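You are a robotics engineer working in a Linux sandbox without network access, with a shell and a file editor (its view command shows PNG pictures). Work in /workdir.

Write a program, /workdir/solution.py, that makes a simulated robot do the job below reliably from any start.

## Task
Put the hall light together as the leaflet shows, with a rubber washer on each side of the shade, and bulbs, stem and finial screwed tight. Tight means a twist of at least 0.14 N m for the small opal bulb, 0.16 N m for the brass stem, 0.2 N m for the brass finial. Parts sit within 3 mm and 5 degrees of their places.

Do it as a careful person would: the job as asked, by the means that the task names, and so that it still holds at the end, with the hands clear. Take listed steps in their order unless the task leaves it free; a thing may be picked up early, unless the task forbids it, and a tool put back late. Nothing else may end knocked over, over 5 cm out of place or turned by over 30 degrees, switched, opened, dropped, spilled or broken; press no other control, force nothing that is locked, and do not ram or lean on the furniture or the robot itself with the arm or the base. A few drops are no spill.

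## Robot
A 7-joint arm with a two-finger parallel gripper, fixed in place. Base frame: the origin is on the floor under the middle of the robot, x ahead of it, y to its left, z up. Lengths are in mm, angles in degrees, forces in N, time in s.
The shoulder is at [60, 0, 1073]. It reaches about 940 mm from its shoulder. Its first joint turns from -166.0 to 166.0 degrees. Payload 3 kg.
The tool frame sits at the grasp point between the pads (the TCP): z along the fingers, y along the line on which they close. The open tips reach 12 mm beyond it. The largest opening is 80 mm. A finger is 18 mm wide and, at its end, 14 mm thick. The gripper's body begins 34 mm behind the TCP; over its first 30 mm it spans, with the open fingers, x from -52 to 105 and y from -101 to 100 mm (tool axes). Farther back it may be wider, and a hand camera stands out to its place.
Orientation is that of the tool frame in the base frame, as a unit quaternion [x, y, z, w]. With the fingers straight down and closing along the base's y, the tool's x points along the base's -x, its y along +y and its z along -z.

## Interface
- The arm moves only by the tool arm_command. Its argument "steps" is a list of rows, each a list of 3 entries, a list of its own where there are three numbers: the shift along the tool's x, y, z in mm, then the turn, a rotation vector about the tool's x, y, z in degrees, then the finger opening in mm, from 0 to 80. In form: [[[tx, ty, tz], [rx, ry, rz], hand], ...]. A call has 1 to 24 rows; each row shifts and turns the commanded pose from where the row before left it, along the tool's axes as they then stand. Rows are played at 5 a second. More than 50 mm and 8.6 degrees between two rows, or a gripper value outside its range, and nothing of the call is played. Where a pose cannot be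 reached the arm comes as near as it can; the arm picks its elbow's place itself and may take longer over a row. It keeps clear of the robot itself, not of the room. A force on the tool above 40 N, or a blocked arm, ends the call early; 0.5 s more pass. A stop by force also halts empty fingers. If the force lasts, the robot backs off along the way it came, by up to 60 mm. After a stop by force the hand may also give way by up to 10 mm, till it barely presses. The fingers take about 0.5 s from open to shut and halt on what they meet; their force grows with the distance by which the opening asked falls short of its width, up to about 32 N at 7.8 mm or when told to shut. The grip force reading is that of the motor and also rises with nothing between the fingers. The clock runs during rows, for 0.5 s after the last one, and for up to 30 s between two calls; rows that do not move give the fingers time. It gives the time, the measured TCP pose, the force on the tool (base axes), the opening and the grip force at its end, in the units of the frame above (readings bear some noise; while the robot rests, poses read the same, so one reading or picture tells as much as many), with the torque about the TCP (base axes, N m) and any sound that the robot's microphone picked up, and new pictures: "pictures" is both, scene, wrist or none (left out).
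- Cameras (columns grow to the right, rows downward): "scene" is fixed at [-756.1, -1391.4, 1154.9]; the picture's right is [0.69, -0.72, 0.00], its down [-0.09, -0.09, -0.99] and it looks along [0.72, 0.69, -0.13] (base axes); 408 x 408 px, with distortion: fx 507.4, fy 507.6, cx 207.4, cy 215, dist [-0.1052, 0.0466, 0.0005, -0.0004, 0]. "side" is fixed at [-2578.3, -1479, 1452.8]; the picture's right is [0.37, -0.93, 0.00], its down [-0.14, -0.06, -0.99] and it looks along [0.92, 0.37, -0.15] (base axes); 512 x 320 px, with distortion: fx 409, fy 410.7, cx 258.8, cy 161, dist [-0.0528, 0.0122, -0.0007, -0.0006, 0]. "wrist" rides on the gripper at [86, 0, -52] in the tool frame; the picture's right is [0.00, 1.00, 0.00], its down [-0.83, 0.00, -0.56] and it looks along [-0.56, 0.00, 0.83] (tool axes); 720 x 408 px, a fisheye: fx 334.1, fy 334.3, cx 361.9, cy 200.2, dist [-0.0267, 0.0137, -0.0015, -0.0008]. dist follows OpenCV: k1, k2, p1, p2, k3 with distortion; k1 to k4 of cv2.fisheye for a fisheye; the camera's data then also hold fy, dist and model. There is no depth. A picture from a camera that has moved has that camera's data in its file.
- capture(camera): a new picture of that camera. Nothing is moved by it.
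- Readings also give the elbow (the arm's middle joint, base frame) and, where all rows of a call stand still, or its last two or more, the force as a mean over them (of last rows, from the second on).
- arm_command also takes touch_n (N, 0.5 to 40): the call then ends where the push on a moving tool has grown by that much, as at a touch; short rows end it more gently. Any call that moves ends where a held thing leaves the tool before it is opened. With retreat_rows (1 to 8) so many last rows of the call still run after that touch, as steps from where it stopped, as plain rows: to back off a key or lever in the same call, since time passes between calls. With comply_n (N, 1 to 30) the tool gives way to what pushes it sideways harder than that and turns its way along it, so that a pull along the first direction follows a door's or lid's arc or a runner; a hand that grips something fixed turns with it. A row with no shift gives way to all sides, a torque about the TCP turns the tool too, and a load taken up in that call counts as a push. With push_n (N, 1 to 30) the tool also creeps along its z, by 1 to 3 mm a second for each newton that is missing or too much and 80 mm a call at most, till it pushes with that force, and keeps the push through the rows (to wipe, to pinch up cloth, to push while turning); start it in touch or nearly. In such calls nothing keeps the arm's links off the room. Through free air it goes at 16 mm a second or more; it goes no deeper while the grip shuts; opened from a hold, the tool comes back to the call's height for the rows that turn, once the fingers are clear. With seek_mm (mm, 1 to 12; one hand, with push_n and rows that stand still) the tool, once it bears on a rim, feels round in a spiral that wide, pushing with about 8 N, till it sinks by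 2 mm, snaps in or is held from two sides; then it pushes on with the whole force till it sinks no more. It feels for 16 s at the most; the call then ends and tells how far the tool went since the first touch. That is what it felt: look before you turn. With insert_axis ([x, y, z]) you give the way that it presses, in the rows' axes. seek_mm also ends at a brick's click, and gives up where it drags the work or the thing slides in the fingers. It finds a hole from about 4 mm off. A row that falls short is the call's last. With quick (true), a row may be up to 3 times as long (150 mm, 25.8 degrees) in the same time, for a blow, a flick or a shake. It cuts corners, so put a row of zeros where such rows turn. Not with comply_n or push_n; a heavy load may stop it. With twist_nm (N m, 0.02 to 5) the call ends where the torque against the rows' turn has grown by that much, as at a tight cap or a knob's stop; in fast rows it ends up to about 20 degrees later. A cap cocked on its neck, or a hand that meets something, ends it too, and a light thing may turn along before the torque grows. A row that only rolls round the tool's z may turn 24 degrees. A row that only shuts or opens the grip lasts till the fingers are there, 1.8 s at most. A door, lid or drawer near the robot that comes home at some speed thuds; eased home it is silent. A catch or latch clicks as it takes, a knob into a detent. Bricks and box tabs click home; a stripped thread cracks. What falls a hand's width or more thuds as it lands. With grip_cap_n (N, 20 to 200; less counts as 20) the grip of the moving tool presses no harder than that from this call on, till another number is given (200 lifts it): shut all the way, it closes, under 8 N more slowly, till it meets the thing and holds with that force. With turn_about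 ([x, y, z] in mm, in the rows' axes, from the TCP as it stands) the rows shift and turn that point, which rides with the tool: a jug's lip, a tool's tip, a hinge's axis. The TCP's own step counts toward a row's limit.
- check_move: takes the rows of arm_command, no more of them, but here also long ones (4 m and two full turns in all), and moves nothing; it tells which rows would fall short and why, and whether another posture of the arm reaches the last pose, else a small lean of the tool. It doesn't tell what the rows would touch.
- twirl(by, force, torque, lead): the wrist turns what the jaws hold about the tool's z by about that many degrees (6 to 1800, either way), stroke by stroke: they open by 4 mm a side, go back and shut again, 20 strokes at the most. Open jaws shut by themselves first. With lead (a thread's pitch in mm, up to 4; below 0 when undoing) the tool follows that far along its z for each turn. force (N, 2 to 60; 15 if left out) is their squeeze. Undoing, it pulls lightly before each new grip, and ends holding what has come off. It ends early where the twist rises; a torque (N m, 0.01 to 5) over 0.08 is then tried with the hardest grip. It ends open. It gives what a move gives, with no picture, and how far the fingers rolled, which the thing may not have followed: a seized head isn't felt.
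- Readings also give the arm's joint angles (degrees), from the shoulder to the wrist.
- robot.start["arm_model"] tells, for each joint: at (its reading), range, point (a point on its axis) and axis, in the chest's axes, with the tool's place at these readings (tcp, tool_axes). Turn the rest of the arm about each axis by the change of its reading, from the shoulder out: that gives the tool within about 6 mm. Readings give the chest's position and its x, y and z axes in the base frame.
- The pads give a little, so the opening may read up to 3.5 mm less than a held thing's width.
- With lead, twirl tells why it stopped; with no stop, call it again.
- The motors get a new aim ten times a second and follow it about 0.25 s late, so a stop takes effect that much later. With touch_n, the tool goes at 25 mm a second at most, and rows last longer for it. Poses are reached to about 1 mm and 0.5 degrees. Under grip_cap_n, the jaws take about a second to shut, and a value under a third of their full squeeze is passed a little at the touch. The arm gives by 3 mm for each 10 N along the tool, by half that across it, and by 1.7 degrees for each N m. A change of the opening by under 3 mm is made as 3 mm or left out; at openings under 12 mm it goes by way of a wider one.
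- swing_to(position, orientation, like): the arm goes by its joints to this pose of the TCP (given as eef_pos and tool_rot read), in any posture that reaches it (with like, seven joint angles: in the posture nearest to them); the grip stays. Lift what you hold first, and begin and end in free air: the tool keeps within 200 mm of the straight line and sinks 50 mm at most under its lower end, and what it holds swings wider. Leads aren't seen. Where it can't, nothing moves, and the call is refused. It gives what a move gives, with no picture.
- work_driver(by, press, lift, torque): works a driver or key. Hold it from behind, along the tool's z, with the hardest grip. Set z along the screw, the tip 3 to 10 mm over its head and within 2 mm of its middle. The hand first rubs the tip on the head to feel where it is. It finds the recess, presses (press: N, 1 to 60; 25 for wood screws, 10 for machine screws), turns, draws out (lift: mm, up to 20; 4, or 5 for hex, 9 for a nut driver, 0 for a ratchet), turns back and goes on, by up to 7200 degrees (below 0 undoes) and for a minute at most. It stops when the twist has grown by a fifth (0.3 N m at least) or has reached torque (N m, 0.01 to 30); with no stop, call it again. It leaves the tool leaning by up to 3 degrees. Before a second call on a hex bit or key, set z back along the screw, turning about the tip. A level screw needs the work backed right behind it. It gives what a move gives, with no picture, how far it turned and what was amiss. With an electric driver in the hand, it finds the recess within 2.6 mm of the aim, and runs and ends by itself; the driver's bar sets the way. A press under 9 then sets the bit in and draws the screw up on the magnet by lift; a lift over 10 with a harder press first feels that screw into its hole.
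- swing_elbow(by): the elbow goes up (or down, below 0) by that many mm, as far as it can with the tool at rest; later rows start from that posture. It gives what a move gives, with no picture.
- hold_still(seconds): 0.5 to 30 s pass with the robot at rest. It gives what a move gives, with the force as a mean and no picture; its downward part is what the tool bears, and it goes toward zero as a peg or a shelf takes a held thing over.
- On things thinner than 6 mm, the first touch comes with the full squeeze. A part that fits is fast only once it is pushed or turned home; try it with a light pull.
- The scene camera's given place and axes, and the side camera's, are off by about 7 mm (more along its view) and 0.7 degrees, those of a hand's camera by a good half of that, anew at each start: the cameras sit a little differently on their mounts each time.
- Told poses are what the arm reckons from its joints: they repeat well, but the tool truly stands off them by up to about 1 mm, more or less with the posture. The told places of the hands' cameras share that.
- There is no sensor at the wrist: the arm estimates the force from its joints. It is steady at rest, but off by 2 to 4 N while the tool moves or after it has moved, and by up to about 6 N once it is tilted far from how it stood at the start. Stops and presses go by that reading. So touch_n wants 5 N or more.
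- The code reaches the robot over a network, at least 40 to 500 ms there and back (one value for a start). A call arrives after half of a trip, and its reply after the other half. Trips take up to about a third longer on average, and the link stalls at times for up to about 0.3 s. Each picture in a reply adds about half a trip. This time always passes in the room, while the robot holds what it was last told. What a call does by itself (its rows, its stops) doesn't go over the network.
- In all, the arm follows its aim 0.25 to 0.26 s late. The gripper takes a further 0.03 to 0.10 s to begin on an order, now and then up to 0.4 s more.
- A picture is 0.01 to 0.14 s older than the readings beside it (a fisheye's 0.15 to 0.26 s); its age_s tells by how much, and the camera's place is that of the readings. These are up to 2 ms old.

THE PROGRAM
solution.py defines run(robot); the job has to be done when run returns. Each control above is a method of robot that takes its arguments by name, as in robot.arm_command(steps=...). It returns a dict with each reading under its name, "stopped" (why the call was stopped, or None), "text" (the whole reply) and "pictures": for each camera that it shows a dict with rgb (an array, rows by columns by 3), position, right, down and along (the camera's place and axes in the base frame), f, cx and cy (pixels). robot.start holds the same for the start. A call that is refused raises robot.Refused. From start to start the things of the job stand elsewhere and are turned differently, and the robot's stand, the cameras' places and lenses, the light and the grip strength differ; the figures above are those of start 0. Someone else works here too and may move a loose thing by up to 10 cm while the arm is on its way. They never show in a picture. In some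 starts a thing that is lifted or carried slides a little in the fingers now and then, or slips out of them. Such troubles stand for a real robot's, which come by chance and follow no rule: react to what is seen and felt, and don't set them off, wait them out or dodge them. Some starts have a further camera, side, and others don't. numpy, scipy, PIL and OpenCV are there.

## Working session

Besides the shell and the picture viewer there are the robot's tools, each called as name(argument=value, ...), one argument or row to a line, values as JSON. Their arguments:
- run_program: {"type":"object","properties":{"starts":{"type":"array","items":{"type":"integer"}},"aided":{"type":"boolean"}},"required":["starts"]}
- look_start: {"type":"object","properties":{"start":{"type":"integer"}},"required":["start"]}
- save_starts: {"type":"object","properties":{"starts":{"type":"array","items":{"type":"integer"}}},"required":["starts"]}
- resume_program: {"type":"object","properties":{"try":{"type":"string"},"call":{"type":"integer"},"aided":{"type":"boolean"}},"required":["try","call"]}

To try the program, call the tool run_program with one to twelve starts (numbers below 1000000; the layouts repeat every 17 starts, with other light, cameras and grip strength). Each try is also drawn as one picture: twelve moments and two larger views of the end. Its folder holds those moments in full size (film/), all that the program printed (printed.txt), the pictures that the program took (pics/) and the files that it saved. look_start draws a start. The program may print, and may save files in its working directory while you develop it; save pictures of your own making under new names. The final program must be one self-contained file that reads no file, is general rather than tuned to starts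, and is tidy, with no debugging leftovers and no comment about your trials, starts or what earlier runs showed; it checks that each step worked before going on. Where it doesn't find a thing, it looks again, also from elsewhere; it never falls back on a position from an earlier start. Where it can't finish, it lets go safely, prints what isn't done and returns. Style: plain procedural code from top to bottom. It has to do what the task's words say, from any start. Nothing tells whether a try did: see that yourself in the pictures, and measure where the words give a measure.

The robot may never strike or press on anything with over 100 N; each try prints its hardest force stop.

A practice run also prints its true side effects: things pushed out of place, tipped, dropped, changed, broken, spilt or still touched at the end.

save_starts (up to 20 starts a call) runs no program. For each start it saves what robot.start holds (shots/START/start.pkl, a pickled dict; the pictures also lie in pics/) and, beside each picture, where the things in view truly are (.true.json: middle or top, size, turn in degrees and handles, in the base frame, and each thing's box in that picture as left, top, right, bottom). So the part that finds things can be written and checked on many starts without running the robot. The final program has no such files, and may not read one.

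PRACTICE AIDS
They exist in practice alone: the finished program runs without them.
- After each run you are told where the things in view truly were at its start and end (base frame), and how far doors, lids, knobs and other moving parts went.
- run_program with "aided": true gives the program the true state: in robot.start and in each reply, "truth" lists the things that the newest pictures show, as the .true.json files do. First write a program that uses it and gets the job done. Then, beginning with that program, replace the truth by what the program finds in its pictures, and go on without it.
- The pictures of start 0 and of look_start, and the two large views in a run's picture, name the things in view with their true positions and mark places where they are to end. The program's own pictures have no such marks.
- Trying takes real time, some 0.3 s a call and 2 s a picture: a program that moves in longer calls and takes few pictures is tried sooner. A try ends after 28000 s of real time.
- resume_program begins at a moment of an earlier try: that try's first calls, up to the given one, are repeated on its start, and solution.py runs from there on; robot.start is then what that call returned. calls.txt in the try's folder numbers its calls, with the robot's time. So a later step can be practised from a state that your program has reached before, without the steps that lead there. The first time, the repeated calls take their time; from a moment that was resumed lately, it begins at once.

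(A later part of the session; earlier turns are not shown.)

```bash
cd /workdir && cat src/10_base.py src/30_arm.py
```

```text
"""Assemble the hall light: bulbs, stem, washer, shade, washer, trim disc, finial.

All parts are bodies of revolution. A pose is a pair (foot, axis): the middle of the end that
finally points down, and the unit vector from there along the part. Lengths are in mm.
"""
from types import SimpleNamespace

import cv2
import numpy as np
from scipy.linalg import block_diag
from scipy.spatial.transform import Rotation

UP = np.array([0.0, 0.0, 1.0])

# colour: its class in pictures. likeness: how well pictures must match it to count as fitted. wobble: by how many
# degrees pictures may misjudge its axis. middle: the height of the middle of its bulk. rests: the slopes of its
# axis at rest. profile: its outline as (radius, height) from the foot.
PARTS = {
    "shade": dict(colour="white", likeness=0.45, wobble=3, middle=55, rests=(90,), profile=[
        (0, 0), (94.7, 0), (94.7, 48), (80, 54), (80, 90), (54, 95), (54, 103), (26, 106), (26, 118), (0, 118)]),
    "bulb": dict(colour="white", likeness=0.45, wobble=5, middle=56, rests=(13, 90), profile=[
        (0, 0), (5, 0), (12.3, 4.5), (12.3, 20), (13.2, 21), (14.4, 27), (17.3, 34), (20.8, 42), (23, 49),
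        (23.5, 56), (22.2, 64), (17.6, 72), (9.3, 77.8), (0, 79.8)]),
    "stem": dict(colour="brass", likeness=0.15, wobble=3, middle=102, rests=(6, 90), profile=[
        (0, 0), (3.8, 0), (4.9, 1.2), (4.9, 96), (14.8, 96), (14.8, 108), (4.9, 108), (4.9, 140.5), (3.5, 142),
        (0, 142)]),
    "disc": dict(colour="brass", likeness=0.35, wobble=10, middle=3.5, rests=(90, 45), profile=[
        (0, 0), (21.8, 0), (21.8, 7), (15, 9.7), (6, 11), (0, 11)]),
    "finial": dict(colour="brass", likeness=0.23, wobble=8, middle=6, rests=(90, -21), profile=[
        (0, 0), (13.3, 0), (13.3, 12), (9, 15.5), (5, 18), (5, 21), (7.3, 25), (4.8, 29.5), (0, 32)]),
    "washer": dict(colour="black", likeness=0.25, wobble=10, middle=2, rests=(90, 45), profile=[
        (0, 0), (15.9, 0), (15.9, 4), (0, 4)]),
    "pan": dict(colour="brass", middle=10, profile=[
        (0, 0), (114.3, 0), (115.6, 3), (115.6, 7.5), (112, 14), (104, 22.7), (0, 22.7)]),
}

# Ways to grip each part, the best first: at which height, how wide it is there, how far the fingers open
# for it, how far beyond the TCP it may be held, how far from square the fingers may close on it, and
# whether that grip is good for fitting the part or only for moving it. On rubber the fingers shut only part
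# of the way, so that it stays round.
GRIPS = {
    "shade": [dict(height=112, width=52, gape=66, depths=(7,), skew=0, fits=True)],
    "bulb": [dict(height=56, width=47, gape=58, depths=(1, 6), skew=15, fits=True),
             dict(height=56, width=47, gape=80, depths=(1, 9), skew=48, fits=False)],
    "stem": [dict(height=102, width=30, gape=41, depths=(3, 6, 9), skew=0, fits=True),
             dict(height=126, width=10, gape=24, depths=(4, 8), skew=0, fits=True),
             dict(height=72, width=10, gape=24, depths=(5, 9), skew=0, fits=False),
             dict(height=45, width=10, gape=24, depths=(5, 9), skew=0, fits=False)],
    "disc": [dict(height=3.5, width=44, gape=55, depths=(6, 8, 10), skew=0, fits=True)],
    "finial": [dict(height=6, width=27, gape=38, depths=(4, 7.5, 10), skew=0, fits=True)],
    "washer": [dict(height=2, width=32, gape=43, depths=(7, 9, 10.8), skew=0, fits=True, shut=27)],
}

# Parts that topple to rest may be let go aslant: the slopes of the axis, with what speaks against each.
TOPPLES = {"finial": {90: 0, 70: 0.4, 55: 1, 45: 2.5, -21: 9}, "disc": {90: 0, 60: 1, 40: 2, -25: 9},
           "washer": {90: 0, 60: 1}}

# The leaflet's steps. seat: where the foot ends, in the pan's frame. Heights of the foot over the seat: looks, where
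# the held part is looked at; mouth, where it meets its hole or the stem; stand, where it is let go. For screwed
# parts, thread is the pitch, the torque that counts as tight (N m) and the TCP's height over the foot while turning.
STEPS = [
    dict(name="left bulb", kind="bulb", seat=(0, 45, 13.5), looks=(52,), mouth=34, stand=24.5,
         thread=(3.6, 0.14, 56)),
    dict(name="right bulb", kind="bulb", seat=(0, -45, 13.5), looks=(52,), mouth=34, stand=24.5,
         thread=(3.6, 0.14, 56)),
    dict(name="stem", kind="stem", seat=(0, 0, 10), looks=(100, 40), mouth=22, stand=14, thread=(1.0, 0.16, 111)),
    dict(name="lower washer", kind="washer", seat=(0, 0, 118), looks=(170,), mouth=152, stand=118, thread=None),
    dict(name="shade", kind="shade", seat=(0, 0, 8), looks=(166,), mouth=38, stand=8, thread=None),
    dict(name="upper washer", kind="washer", seat=(0, 0, 126), looks=(170,), mouth=152, stand=126, thread=None),
    dict(name="trim disc", kind="disc", seat=(0, 0, 130), looks=(170,), mouth=152, stand=130, thread=None),
    dict(name="finial", kind="finial", seat=(0, 0, 141), looks=(170,), mouth=152, stand=146, thread=(1.0, 0.2, 14)),
]
SHADE_HOLE = 114
ATTEMPTS = 8

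# The holes of the first three steps in the pan's frame: the middle of the mouth and its radius.
HOLES = [(np.array([0.0, 45.0, 34.0]), 13.2), (np.array([0.0, -45.0, 34.0]), 13.2), (np.array([0.0, 0.0, 22.0]), 5.1)]
LABEL = np.array([-55.0, 0.0, 4.0])
PLATE_RADIUS, PLATE_HEIGHT = 99, 5

# The board in the frame that the pan has at first: x away from the robot, y to the left.
BOARD_SPAN = ((-200, 140), (-420, 420))
BOARD_THICKNESS = 12

# Upright cylinders as (x, y, radius, height): the board's rings, tube and pegs, and what stands in the pan.
TUBE = (70, 185, 12, 35)
BOARD_POSTS = [(-130, 190, 21, 16), (-130, 275, 21, 16), TUBE, (70, 275, 12, 8), (70, 275, 4, 26),
               (-30, 190, 8, 8), (-30, 190, 4, 20), (-30, 260, 8, 8), (-30, 260, 4, 20)]
PAN_POSTS = [(0, 0, 116, 12), (0, 0, 110, 23), (0, 0, PLATE_RADIUS, PLATE_HEIGHT),
             (0, 45, 19, 34), (0, -45, 19, 34), (0, 0, 10, 22)]

# The hand camera in the tool frame; the columns are its right, down and viewing directions.
CAMERA_AT = np.array([86.5, 0.0, -52.0])
CAMERA_AXES = np.array([[0, -0.8268, -0.5625], [1, 0, 0], [0, -0.5625, 0.8268]])

# Boxes around the hand as (x, y, z) spans in the tool frame; the fingers' y counts from the pad's face.
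HAND_BOXES = [((-24, 24), (-104, 104), (-60, -32)), ((-33, 33), (-104, 104), (-105, -60)),
              ((-54, -28), (-19, 19), (-84, -40)), ((25, 85), (-14, 14), (-102, -66)),
              ((76, 106), (-17, 17), (-88, -44)), ((106, 121), (-17, 17), (-88, -54)),
              ((-60, 60), (-60, 60), (-260, -105))]
FINGER_BOXES = [((-9, 9), (0, 14), (-8, 12)), ((-10, 10), (2, 22), (-18, -8)), ((-11, 11), (8, 32), (-40, -18))]

job = SimpleNamespace(aim=(np.zeros(3), np.eye(3)), hand=80.0, mount=np.zeros(6), heights=None,
                      fitted=[], loose=[], held=None, failed=[], decoys=[], turned=0.0)


# ---------------------------------------------------------------- geometry

def unit(v):
    v = np.asarray(v, float)
    return v / (np.linalg.norm(v, axis=-1, keepdims=True) + 1e-12)


def turn(rotvec):
    return Rotation.from_rotvec(rotvec, degrees=True).as_matrix()


def heading(azimuth, elevation=0.0):
    a, e = np.broadcast_arrays(np.radians(azimuth), np.radians(elevation))
    return np.stack([np.cos(a) * np.cos(e), np.sin(a) * np.cos(e), np.sin(e)], -1)


def azimuth_of(v):
    return np.degrees(np.arctan2(v[..., 1], v[..., 0]))


def angle_between(a, b):
    return np.degrees(np.arccos(np.clip(np.sum(unit(a) * unit(b), -1), -1, 1)))


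def turn_onto(a, b):
    """The least rotation that takes direction a to direction b."""
    return turn(unit(np.cross(a, b) + [0, 1e-9, 0]) * angle_between(a, b)[..., None])


def frame(z, x):
    """Axes with the given z, and with x as near to the given one as can be."""
    z = unit(z)
    x = unit(x - z * (z @ x))
    return np.column_stack([x, np.cross(z, x), z])


def frame_about(axis):
    return frame(axis, np.eye(3)[np.argmin(np.abs(axis))])


def radius_at(kind, height):
    r, h = np.array(PARTS[kind]["profile"], float).T
    return np.interp(height, h + 1e-4 * np.arange(len(h)), r, left=-1, right=-1)


def surface(kind, pose, step):
    """Points on a part, ring by ring, at most about one step apart."""
    foot, axis = pose
    profile = np.array(PARTS[kind]["profile"], float)
    rings = np.vstack([np.linspace(a, b, int(np.linalg.norm(b - a) / step) + 1, endpoint=False)
                       for a, b in zip(profile, profile[1:])] + [profile[-1]])
    count = max(16, int(2 * np.pi * profile[:, 0].max() / step))
    circle = heading(np.arange(count) * 360 / count) @ frame_about(axis).T
    return foot + rings[:, 1, None, None] * axis + rings[:, 0, None, None] * circle


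def middle_of(kind, pose):
    return pose[0] + PARTS[kind]["middle"] * pose[1]


def in_tool(hand, pose):
    return (pose[0] - hand[0]) @ hand[1], pose[1] @ hand[1]


def in_room(hand, local):
    return hand[0] + hand[1] @ local[0], hand[1] @ local[1]


def on_pan(spot):
    return job.pan + turn(job.pan_yaw * UP) @ spot


def placed(step, height):
    """The pose of a step's part over its seat, with the foot at this height."""
    return on_pan([*step["seat"][:2], height]), UP


def fitted_parts():
    return [(step["kind"], (on_pan(step["seat"]), UP)) for step in job.fitted]


def resting(kind, floor, axis):
    """The pose with this axis that touches a level floor and has its middle over the given spot."""
    foot = floor - PARTS[kind]["middle"] * axis * [1, 1, 0]
    r, h = np.array(PARTS[kind]["profile"], float).T
    return foot - UP * np.min(h * axis[2] - r * np.hypot(*axis[:2])), axis


# ---------------------------------------------------------------- the arm

SHOULDER = np.array([60.0, 0.0, 1073.0])
FINGERS_DOWN = np.diag([-1.0, 1.0, -1.0])


def tool_axes(lean, yaw):
    """Fingers down, turned by yaw about the vertical, then tipped by the level rotation vector lean."""
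    return turn(lean) @ turn(np.multiply.outer(yaw, UP)) @ FINGERS_DOWN


def lean_and_yaw(tcp, rot):
    """The inverse of tool_axes, with the yaw on the branch that the last joint can reach."""
    lean = unit(np.cross(-UP, rot[..., 2])) * angle_between(-UP, rot[..., 2])[..., None]
    yaw = azimuth_of(-(turn(-lean) @ rot)[..., 0])
    outward = azimuth_of(tcp - SHOULDER)
    return lean, outward + (yaw - outward + 135) % 360 - 135


def upright(tcp, roll):
    """Fingers down, with the camera rolled by that much from the robot's side of the hand."""
    return tool_axes(np.zeros(3), azimuth_of(tcp - SHOULDER) + roll)


def path_through(poses, mm=40.0, degrees=7.5):
    """The poses one row apart that lead from the first given pose through the others."""
    path = []
    for (tcp0, rot0), (tcp1, rot1) in zip(poses, poses[1:]):
        (lean0, yaw0), (lean1, yaw1) = lean_and_yaw(tcp0, rot0), lean_and_yaw(tcp1, rot1)
        swing = np.hypot(np.linalg.norm(lean1 - lean0), yaw1 - yaw0)
        count = int(np.ceil(max(np.linalg.norm(tcp1 - tcp0) / mm, swing / degrees, 1e-3)))
        for s in np.arange(1, count + 1) / count:
            path.append((tcp0 + s * (tcp1 - tcp0), tool_axes(lean0 + s * (lean1 - lean0), yaw0 + s * (yaw1 - yaw0))))
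    return path


def rows_for(start, path):
    rows = []
    for (tcp0, rot0), (tcp1, rot1) in zip([start] + path, path):
        spin = Rotation.from_matrix(rot0.T @ rot1).as_rotvec(degrees=True)
        rows.append([((tcp1 - tcp0) @ rot0).tolist(), spin.tolist(), float(job.hand)])
    return rows


def read(reply, stopped=False):
    """Keep a reply's readings, and let them draw job.aim, the estimate of the commanded pose, after them."""
    job.reply, job.opening = reply, reply["opening"]
    job.tcp = np.array(reply["eef_pos"], float)
    job.rot = Rotation.from_quat(reply["tool_rot"]).as_matrix()
    gap, spin = job.tcp - job.aim[0], Rotation.from_matrix(job.rot @ job.aim[1].T).as_rotvec(degrees=True)
    stopped = stopped or reply["stopped"] or np.linalg.norm(gap) > 8
    job.aim = (job.aim[0] + gap * (1 if stopped else 0.3), turn(spin * (1 if spin @ spin > 4 else 0.3)) @ job.aim[1])
    return not stopped


def move(*poses, mm=40.0, degrees=7.5, rest=0, **options):
    """Go through the poses, then stand for so many rows. Returns False where it was stopped or fell short."""
    path = path_through([job.aim, *poses], mm, degrees)
    path += (path or [job.aim])[-1:] * rest
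    while path:
        batch, path = path[:24], path[24:]
        rows = rows_for(job.aim, batch)
        job.aim = batch[-1]
        if not read(job.robot.arm_command(steps=rows, **options)):
            return False
    return True


def shift(offset, **options):
    return move((job.aim[0] + offset, job.aim[1]), **options)


def fingers(opening, **options):
    job.hand = min(opening, 80.0)
    move(rest=2, **options)


def look():
    """A picture from the hand camera; the arm must have come to rest."""
    reply = job.robot.capture(camera="wrist")
    return make_view(reply["pictures"]["wrist"], job.tcp, job.rot, job.opening)


def forward(joints):
    """Tool poses for rows of joint angles, with the joints' axes and a point on each."""
    model = job.robot.start["arm_model"]
    rot = np.tile(np.eye(3), (len(joints), 1, 1))
    origin = np.tile(np.array(job.robot.start["chest position"], float), (len(joints), 1))
    axes, points = [], []
    for i in range(7):
        axis, point = unit(model["axis"][i]), np.array(model["point"][i])
        spin, angle = np.cross(np.eye(3), axis), np.radians(joints[:, i, None, None] - model["at"][i])
        axes.append(rot @ axis)
        points.append(origin + rot @ point)
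        rot = rot @ (np.eye(3) + np.sin(angle) * spin + (1 - np.cos(angle)) * (spin @ spin))
        origin = points[-1] - rot @ point
    tool = Rotation.from_matrix(np.array(model["tool_axes"]).T).as_matrix()
    return origin + rot @ np.array(model["tcp"]), rot @ tool, np.stack(axes, 1), np.stack(points, 1)


def postures(poses):
    """Elbow-up joint angles for tool poses, and by how many mm each falls short."""
    tcp, rot = (np.array(column) for column in zip(*poses))
    joints = np.tile([0.0, 25.0, 0.0, 110.0, 0.0, 45.0, 0.0], (len(poses), 1))
    joints[:, 0] = azimuth_of(tcp - SHOULDER)
    joints[:, 6] = joints[:, 0] - lean_and_yaw(tcp, rot)[1]
    for _ in range(24):
        at, facing, axes, points = forward(joints)
        error = np.hstack([tcp - at, 100 * np.cross(facing, rot, axis=1).sum(2)])
        rates = np.concatenate([np.cross(axes, at[:, None] - points), 200 * axes], 2)
        rates[:, 2] = 0
        normal = rates @ rates.transpose(0, 2, 1) + 100 * np.eye(7)
        step = np.degrees(np.linalg.solve(normal, rates @ error[..., None])[..., 0])
        joints += step / np.maximum(1, np.abs(step).max(1, keepdims=True) / 20)
        joints[:, 3] = np.maximum(joints[:, 3], 27)
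    return joints, np.linalg.norm(error, axis=1)


def strain(poses):
    """For each tool pose, 0 where the arm takes it with ease, 10 and more where it should not try."""
    joints, short = postures(poses)
    elbow, twist, bend, roll = joints[:, 3:].T
    excess = np.array([(45 - elbow) / 10, (elbow - 160) / 4, (np.abs(twist) - 70) / 14, (14 - bend) / 6,
                       (roll - 70) / 10, (-175 - roll) / 8, (short - 1) / 0.5])
    return np.minimum(np.sum(np.maximum(excess, 0) ** 2, 0), 100)


def raise_elbow():
    """Twirling and long moves wind the elbow aside; lift the hand into free air and swing the elbow back up."""
    if abs(job.reply["joint angles"][2]) > 30:
        shift(70 * UP)
        tcp, rot = job.aim
        try:
            read(job.robot.swing_to(position=tcp.tolist(), orientation=Rotation.from_matrix(rot).as_quat().tolist(),
                                    like=postures([job.aim])[0][0].tolist()))
        except job.robot.Refused:
            read(job.robot.swing_elbow(by=100))
```

```bash
cd /workdir && cat src/20_vision.py src/40_pan.py
```

```text
# ---------------------------------------------------------------- pictures

def aim_view(view, mount):
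    """Put the camera where it really is: its told place plus the error of its mount."""
    view["eye"] = view["told_eye"] + view["told_axes"] @ mount[:3]
    view["axes"] = view["told_axes"] @ turn(mount[3:])


def project(view, points):
    q = (points - view["eye"]) @ view["axes"]
    r = np.hypot(q[..., 0], q[..., 1]) + 1e-9
    t = np.minimum(np.arctan2(r, q[..., 2]), 1.45)
    k = view["dist"]
    scale = t * (1 + t ** 2 * (k[0] + t ** 2 * (k[1] + t ** 2 * (k[2] + t ** 2 * k[3])))) / r
    return np.stack([view["cx"] + view["f"] * scale * q[..., 0], view["cy"] + view["fy"] * scale * q[..., 1]], -1)


def sample(image, pixels):
    flat = pixels.reshape(-1, 2).astype(np.float32)
    padded = np.concatenate([flat, np.zeros((-len(flat) % 512, 2), np.float32)]).reshape(-1, 512, 2)
    values = cv2.remap(image, padded, None, cv2.INTER_LINEAR).reshape((-1,) + image.shape[2:])
    return values[:len(flat)].reshape(pixels.shape[:-1] + image.shape[2:])


def box_corners(x, y, z):
    return np.array([(a, b, c) for a in x for b in y for c in z], float)


def hull(view, points):
    """A mask of the pixels that these points enclose."""
    corners = cv2.convexHull(np.round(4 * project(view, points.reshape(-1, 3))).astype(np.int32))
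    return cv2.fillConvexPoly(np.zeros(view["rgb"].shape[:2], np.uint8), corners, 1, shift=2)


def clear_mask(view, opening):
    """1 where the picture shows the room rather than the hand or the lens's dark rim."""
    mask = np.zeros(view["rgb"].shape[:2], np.uint8)
    cv2.circle(mask, (int(view["cx"]), int(view["cy"])), int(1.05 * view["f"]), 1, -1)
    mask[:2] = mask[-2:] = 0
    for side in (-1, 1):
        def box(x, y, z):
            return box_corners(x, side * (opening / 2 + np.array(y)), z)
        pad = box((-10, 10), (-1, 15), (-10, 13))
        link = np.vstack([box((-10, 10), (2, 15), (-8,)), box((-12, 12), (8, 31), (-25, -40))])
        body = box_corners((-20, 25), (side * 20, side * 100), (-33, -40))
        for solid in (pad, link, body):
            mask &= 1 - hull(view, view["tcp"] + solid @ view["rot"].T)
    return mask.astype(np.float32)


def make_view(picture, tcp, rot, opening):
    view = {key: picture[key] for key in ("f", "fy", "cx", "cy", "dist")}
    axes = np.column_stack([picture[key] for key in ("right", "down", "along")])
    view.update(told_eye=np.array(picture["position"], float), told_axes=Rotation.from_matrix(axes).as_matrix(),
                tcp=tcp, rot=rot, rgb=cv2.GaussianBlur(picture["rgb"].astype(np.float32), (0, 0), 0.6))
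    aim_view(view, job.mount)
    view["clear"] = view["free"] = clear_mask(view, opening)
    view["things"] = fitted_parts() + ([(job.held.kind, in_room((tcp, rot), job.held.local))] if job.held else [])
    classify(view)
    return view


def ramp(x, zero, one):
    return np.clip((x - zero) / (one - zero), 0, 1).astype(np.float32)


def classify(view):
    """Sort pixels by warmth (yellow over blue), which shadows hardly change."""
    red, green, blue = np.moveaxis(view["rgb"] + 4, 2, 0)
    warmth = np.log((red + green) / 2 / blue)
    light = (red + green + blue) / 3
    clear = view["clear"] > 0
    woody = clear & (warmth > 0.22) & (warmth < 0.65) & (light > 70)
    bluish = clear & (warmth > -0.55) & (warmth < -0.15) & (light > 60)
    wood = np.median(warmth[woody]) if woody.sum() > 3000 else 0.4
    bench = np.median(warmth[bluish]) if bluish.sum() > 3000 else wood - 0.68
    level = np.median(light[woody]) if woody.sum() > 3000 else 160
    grey = wood - 0.5 * (wood - bench)
    neutral = ramp(warmth, wood - 0.08, grey + 0.08) * ramp(warmth, bench + 0.08, grey - 0.14)
    view["white"] = neutral * ramp(light, 0.3 * level, 0.5 * level)
    view["black"] = ramp(warmth, wood - 0.08, grey + 0.05) * ramp(light, 0.6 * level, 0.45 * level)
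    view["brass"] = ramp(warmth, wood + 0.15, wood + 0.45)
    view["warm"] = ramp(warmth, grey + 0.05, wood)
    view["dark"] = (1.5 * np.log(255 / light)).astype(np.float32)


# ---------------------------------------------------------------- fitting outlines to pictures

def outline(kind, pose, view):
    """Points on a part's outline as the view sees it, with their outward normals."""
    foot, axis = pose
    profile = np.array(PARTS[kind]["profile"], float)
    axes = frame(axis, view["eye"] - foot + 1e-6)
    eye = (view["eye"] - foot) @ axes
    gap = max(0.6, 2.5 * np.linalg.norm(eye) / view["f"])
    sides = np.diff(profile, axis=0)
    facing = unit(sides[:, ::-1] * [1, -1])
    points, normals = [], []

    def around(radial, axial, phi):
        return np.column_stack(np.broadcast_arrays(radial * np.cos(phi), radial * np.sin(phi), axial))

    for i, ((r, h), (nr, nh)) in enumerate(zip(profile, facing)):
        lean = nr * r + nh * (h - eye[2])
        if abs(lean) < abs(nr) * eye[0]:
            count = max(1, int(np.linalg.norm(sides[i]) / gap))
            along = profile[i] + np.outer((np.arange(count) + 0.5) / count, sides[i])
            for phi in np.arccos(lean / (nr * eye[0])) * np.array([[1.0], [-1.0]]):
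                points.append(around(along[:, 0], along[:, 1], phi))
                normals.append(np.repeat(around(nr, nh, phi), count, 0))
        if i:
            phi = np.arange(0, 2 * np.pi, gap / r)
            ring, one, two = around(r, h, phi), around(*facing[i - 1], phi), around(nr, nh, phi)
            a, b = np.sum(one * (ring - eye), 1), np.sum(two * (ring - eye), 1)
            points.append(ring[a * b < 0])
            normals.append(unit(np.abs(b)[:, None] * one + np.abs(a)[:, None] * two)[a * b < 0])
    points, normals = np.vstack(points), np.vstack(normals)
    reach = np.linspace(-1, 1, 90)[:, None, None] * min(profile[-1, 1] + 2 * profile[:, 0].max(), 130)
    rays = points + 0.4 * normals + reach * unit(points - eye)
    outer = ~(np.hypot(rays[..., 0], rays[..., 1]) < radius_at(kind, rays[..., 2])).any(0)
    return foot + points[outer] @ axes.T, normals[outer] @ axes.T


def rim(centre, radius, view, axis=UP):
    """Points on a circle, with the normals that point outward in the picture."""
    axes = frame_about(axis)
    radial = heading(np.arange(0, 360, 7.5)) @ axes.T
    points = centre + radius * radial
    normals = unit(np.cross(np.cross(axis, radial), points - view["eye"]))
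    return points, normals * np.sign(np.sum(normals * radial, 1))[:, None]


def hidden(view, points, kind):
    """Which points lie behind fitted or held parts of other kinds."""
    behind = np.zeros(len(points), bool)
    rays = points + np.linspace(0.004, 0.9, 120)[:, None, None] * (view["eye"] - points)
    for other, (foot, axis) in view["things"]:
        if other != kind:
            local = (rays - foot) @ frame_about(axis)
            behind |= (np.hypot(local[..., 0], local[..., 1]) < radius_at(other, local[..., 2])).any(0)
    return behind


def find_edges(view, points, normals, colour, reach, any_edge=0.0):
    """Search along the normals for where the colour ends: (spots, weights, in view, mm per pixel).

    any_edge (0 to 1) lets an edge count that has the same colour class on both sides.
    """
    size = np.linalg.norm(points - view["eye"], axis=1) / view["f"]
    steps = np.arange(-reach - 2, reach + 2.1, 0.5)
    pixels = project(view, points[:, None] + normals[:, None] * (size[:, None] * steps)[..., None])
    share, rgb, clear = (sample(view[key], pixels) for key in (colour, "rgb", "clear"))
    slope = np.linalg.norm(rgb[:, 3:-5] - rgb[:, 5:-3], axis=2)
    drop = np.maximum(share[:, :-8] - share[:, 8:], any_edge * ramp(slope, 2, 8))
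    drop *= clear[:, :-8] * clear[:, 8:] > 0.9
    steps = steps[4:-4]
    score = drop * slope * np.exp(-0.5 * (steps / reach) ** 2)
    rows, best = np.arange(len(points)), np.clip(score.argmax(1), 1, len(steps) - 2)
    a, b, c = (score[rows, best + k] for k in (-1, 0, 1))
    shift = steps[best] + 0.25 * np.clip((c - a) / np.maximum(2 * b - a - c, 1e-6), -1, 1)
    weights = ramp(drop[rows, best], 0.1, 0.5) * (b >= np.maximum(a, c))
    return points + normals * (size * shift)[:, None], weights, clear[:, clear.shape[1] // 2] > 0.9, size


def fit_part(kind, pose, views, slack=8 * np.eye(3), lean=20.0, reaches=(10, 7, 5, 3, 2.5, 2), any_edge=0.0,
             pivot=None):
    """Move a pose until the part's outline lies on the pictures' edges.

    The columns of slack (mm) and lean (degrees) say how far the given pose may be off at the height pivot,
    or else at the part's middle. Returns the pose and the share of the outline in view that found an edge.
    """
    pivot, any_edge = pivot or PARTS[kind]["middle"], 0.4 if camouflaged(kind, pose) else any_edge
    middle0, axis0 = pose[0] + pivot * pose[1], pose[1]
    middle, axis, quality = middle0, axis0, 0.0
    stiffness = 3 * np.linalg.inv(block_diag(slack @ slack.T, lean ** 2, lean ** 2, 0.15 ** 2))
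    for reach in reaches:
        across = frame_about(axis)[:, :2]
        rows, misses, weights, seen = [], [], [], 0
        for view in views:
            points, normals = outline(kind, (middle - pivot * axis, axis), view)
            spots, weight, visible, size = find_edges(view, points, normals, PARTS[kind]["colour"], reach, any_edge)
            visible &= ~hidden(view, points, kind)
            lever = np.radians(np.cross(points - middle, normals) @ across)
            rows.append(np.column_stack([normals / size[:, None], lever / size[:, None], np.ones(len(size))]))
            misses.append(np.sum((spots - points) * normals, 1) / size)
            weights.append(weight * visible)
            seen += visible.sum()
        rows, misses, weights = np.vstack(rows), np.concatenate(misses), np.concatenate(weights)
        if seen < 20:
            return pose, 0.0
        back = np.concatenate([middle0 - middle, np.degrees(np.cross(axis, axis0) @ across), [0]])
        step = np.zeros(6)
        for _ in range(6):
            trust = weights / (1 + ((misses - rows @ step) / (0.35 * reach)) ** 2) ** 2
            step = np.linalg.solve((rows.T * trust) @ rows + stiffness, (rows.T * trust) @ misses + stiffness @ back)
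        middle, axis = middle + step[:3], turn(across @ step[3:5]) @ axis
        quality = np.sum(weights * (np.abs(misses - rows @ step) < 1.3)) / seen
    return (middle - pivot * axis, axis), quality


# ---------------------------------------------------------------- finding the pan and the board

# Where the pan is looked at from, as (the hand's roll, its pitch, its height).
PAN_STATIONS = ((90, 35, 160), (170, 0, 150), (170, 30, 170), (110, 0, 125), (30, 0, 125), (-55, 0, 125),
                (-40, 30, 160))


def top_views(views, points, colours):
    """For each colour class, how much of it the views agree on at these points of a level grid."""
    totals, weights = np.zeros((len(colours),) + points.shape[:-1], np.float32), 1e-4
    for view in views:
        pixels = project(view, points)
        ray = view["eye"] - points
        weight = sample(view["free"], pixels) * (300 * ray[..., 2] / np.sum(ray * ray, -1)) ** 2
        totals += [weight * sample(view[colour], pixels) for colour in colours]
        weights = weights + weight
    return (totals / weights).astype(np.float32)


def level_grid(x, y, z=0.0):
    return np.stack(np.broadcast_arrays(*np.meshgrid(x, y, indexing="ij"), z), -1).astype(np.float32)


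def matching(image, pattern):
    return cv2.filter2D(image, -1, pattern.astype(np.float32), borderType=cv2.BORDER_CONSTANT)


def spot_pan(views, heights):
    """The best place for a brass ring of the pan's size, and how well it fits."""
    radius = np.linalg.norm(level_grid(np.arange(-144, 145, 4), np.arange(-144, 145, 4)), axis=2)
    ring, outside, inside, plate = (mask / mask.sum() for mask in (
        abs(radius - 107) < 7, abs(radius - 131) < 9, abs(radius - 81) < 11, radius < 90))
    best, place = 0.0, None
    for height in heights:
        grid = level_grid(np.arange(-200, 1050, 4), np.arange(-950, 950, 4), height + 12)
        brass, white = top_views(views, grid, ("brass", "white"))
        score = matching(brass, ring - outside - inside) * ramp(matching(white, plate), 0, 0.4)
        if score.max() > best:
            best, place = score.max(), grid[np.unravel_index(score.argmax(), score.shape)] - 12 * UP
    return place, best


def spot_sockets(views, centre):
    """The turn of the pan that puts its sockets on dark spots and its label on a yellow one."""
    yaws = np.arange(0.0, 360.0, 2.0)
    patch = level_grid([-5, 0, 5], [-5, 0, 5]).reshape(-1, 3)

    def seen(colour, spot):
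        points = centre + (spot + patch) @ turn(np.outer(yaws, UP)).transpose(0, 2, 1)
        return top_views(views, points, (colour,))[0].mean(1)

    sockets = sum(seen("dark", spot) for spot, _ in HOLES[len(job.fitted):2])
    return yaws[np.argmax(sockets + seen("brass", LABEL))]


def pan_lines(view, centre, axes, done):
    """The edges that tell where the pan is after so many steps.

    Each is (points, normals, colour, worth, kind, the spot in the pan's frame that they go round).
    """
    points, normals = outline("pan", (centre, UP), view)
    lines = [(points[::4], normals[::4], "brass", 0.15, "pan", UP)]
    for spot, radius in HOLES[done:]:
        lines.append((*rim(centre + axes @ spot, radius, view), "dark", radius / 13, "pan", spot))
    for step in STEPS[:done]:
        if step["kind"] in ("stem", "disc"):
            points, normals = outline(step["kind"], (centre + step["seat"], UP), view)
            high = points[:, 2] > centre[2] + 100
            lines.append((points[high], normals[high], "brass", 1.0, step["kind"], UP))
    return lines


def fit_pan(views, centre, yaw, done, slack, reaches=(10, 7, 5, 3, 2, 2)):
    """Fit the pan's edges. slack says how far its centre, its turn and, if given, the camera's mount may be off.

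    Returns the centre, the turn, the mount and the share of the edges in view that were found.
    """
    start = np.concatenate([centre, [yaw], job.mount])
    slack = np.append(slack, [1e-3] * (10 - len(slack)))
    state, quality = start, 0.0

    def misses(state):
        rows = []
        for view, spot, around, pixels, normals, _ in edges:
            aim_view(view, state[4:])
            rows.append(np.sum((project(view, state[:3] + turn(state[3] * UP) @ spot + around) - pixels) * normals, 1))
        return np.concatenate(rows)

    for reach in reaches:
        axes, edges, seen = turn(state[3] * UP), [], 0
        for view in views:
            aim_view(view, state[4:])
            for points, normals, colour, worth, kind, spot in pan_lines(view, state[:3], axes, done):
                if len(points):
                    spots, weights, visible, _ = find_edges(view, points, normals, colour, reach)
                    worth = worth * (visible & ~hidden(view, points, kind))
                    across = unit(project(view, points + normals) - project(view, points))
                    around = points - state[:3] - axes @ spot
                    edges.append((view, spot, around, project(view, spots), across, worth * weights))
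                    seen += worth.sum()
        weights = np.concatenate([edge[-1] for edge in edges])
        for _ in range(4):
            now = misses(state)
            rates = np.column_stack([(misses(state + 0.01 * step) - now) / 0.01 for step in np.eye(10)])
            trust = weights / (1 + (now / (0.4 * reach)) ** 2) ** 2
            state = state - np.linalg.solve((rates.T * trust) @ rates + np.diag(3 / slack ** 2),
                                            (rates.T * trust) @ now + 3 * (state - start) / slack ** 2)
        quality = (np.sum(weights * (np.abs(misses(state)) < 1.3)) + 4) / (seen + 4)
    return state[:3], state[3], state[4:], quality


def track_pan(views, done, slack):
    """Follow small shifts of the pan. Returns False where it isn't near its last place."""
    centre, yaw, _, quality = fit_pan(views, job.pan, job.pan_yaw, done, (slack, slack, 0.05, slack))
    if quality > 0.35:
        job.pan, job.pan_yaw = centre, yaw
    return quality > 0.35


def watching(target, rot, height):
    """The pose with these tool axes, this high over the target, that has it in the middle of the picture."""
    tcp, ray = target - rot @ CAMERA_AT, rot @ CAMERA_AXES[:, 2]
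    return tcp + ray * (target[2] + height - tcp[2]) / ray[2], rot


def travel(goal):
    for _ in range(2):
        if move(*([goal] if job.heights is None else plan_route(goal)), rest=2):
            return
        if job.reply["stopped"]:
            raise RuntimeError(f"the arm was stopped on its way ({job.reply['stopped']})")
    raise RuntimeError("the arm falls short of a pose")


def look_from(pose):
    travel(pose)
    return look()


def glimpse_pan(views):
    """Roughly where the pan is; the arm looks around until the pictures show it well."""
    heights = SHOULDER[2] - np.arange(220, 441, 20)
    centre, score = spot_pan(views, heights)
    for azimuth in (20, -25, -65, 60):
        if score < 0.55:
            tcp = SHOULDER + 400 * heading(azimuth)
            views = views + [look_from((tcp, upright(tcp, 0)))]
            centre, score = spot_pan(views, heights)
    if score < 0.3:
        raise RuntimeError("the pan is nowhere to be seen")
    return centre


def find_pan():
    """Find the pan, and learn from several sides of it how the camera really sits on the hand."""
    first = make_view(job.robot.start["pictures"]["wrist"], job.tcp, job.rot, job.opening)
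    for views, rolls in (([first], (0, 70)), ([], (30, 100)), ([], (-30, 40))):
        centre = glimpse_pan(views)
        views = [look_from(watching(centre, upright(centre, roll), 250)) for roll in rolls]
        centre, score = spot_pan(views, centre[2] + np.arange(-40, 41, 8))
        if score < 0.3:
            continue
        centre, yaw, _, _ = fit_pan(views, centre, spot_sockets(views, centre), 0, (30, 30, 0.05, 20), (10, 7, 5))
        poses = [watching(centre, upright(centre, roll) @ turn([0, pitch, 0]), height)
                 for roll, pitch, height in PAN_STATIONS]
        views += [look_from(pose) for pose, cost in zip(poses, strain(poses)) if cost < 3]
        slack, reaches = (30, 30, 20, 20, 4, 4, 8, 0.5, 0.5, 0.5), (28, 20, 14, 10, 7, 5, 3, 2, 2)
        centre, yaw, mount, quality = fit_pan(views, centre, yaw, 0, slack, reaches)
        if quality > 0.7:
            job.pan, job.pan_yaw, job.mount = centre, yaw, mount
            job.board, job.board_axes = centre, turn(yaw * UP)
            return
    raise RuntimeError("the pan's sockets can't be made out")


def overview(stations=((-250, -200, 0), (-250, 110, 0), (-250, 300, 20), (-40, 130, 90), (-40, -110, 90))):
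    """Pictures from high above; a station is the camera's place on the board and the way that it faces."""
    raise_elbow()
    views, job.hand = [], 80.0
    for a, b, facing in stations:
        yaw = azimuth_of(job.board_axes[:, 0]) + facing
        out = job.board + job.board_axes @ [a, b, 0] + CAMERA_AT[0] * heading(yaw) - SHOULDER
        tcp = SHOULDER + heading(azimuth_of(out)) * np.clip(np.hypot(*out[:2]), 330, 700) + (out[2] + 270) * UP
        views.append(look_from((tcp, tool_axes(np.zeros(3), yaw))))
    return views


def find_pan_again():
    views = overview()
    centre, score = spot_pan(views, [job.pan[2]])
    if score < 0.3:
        raise RuntimeError("the pan is nowhere to be seen")
    yaw = spot_sockets(views, centre) if len(job.fitted) < 2 else job.pan_yaw
    job.pan, job.pan_yaw, _, _ = fit_pan(views, centre, yaw, len(job.fitted), (30, 30, 0.05, 5))
```

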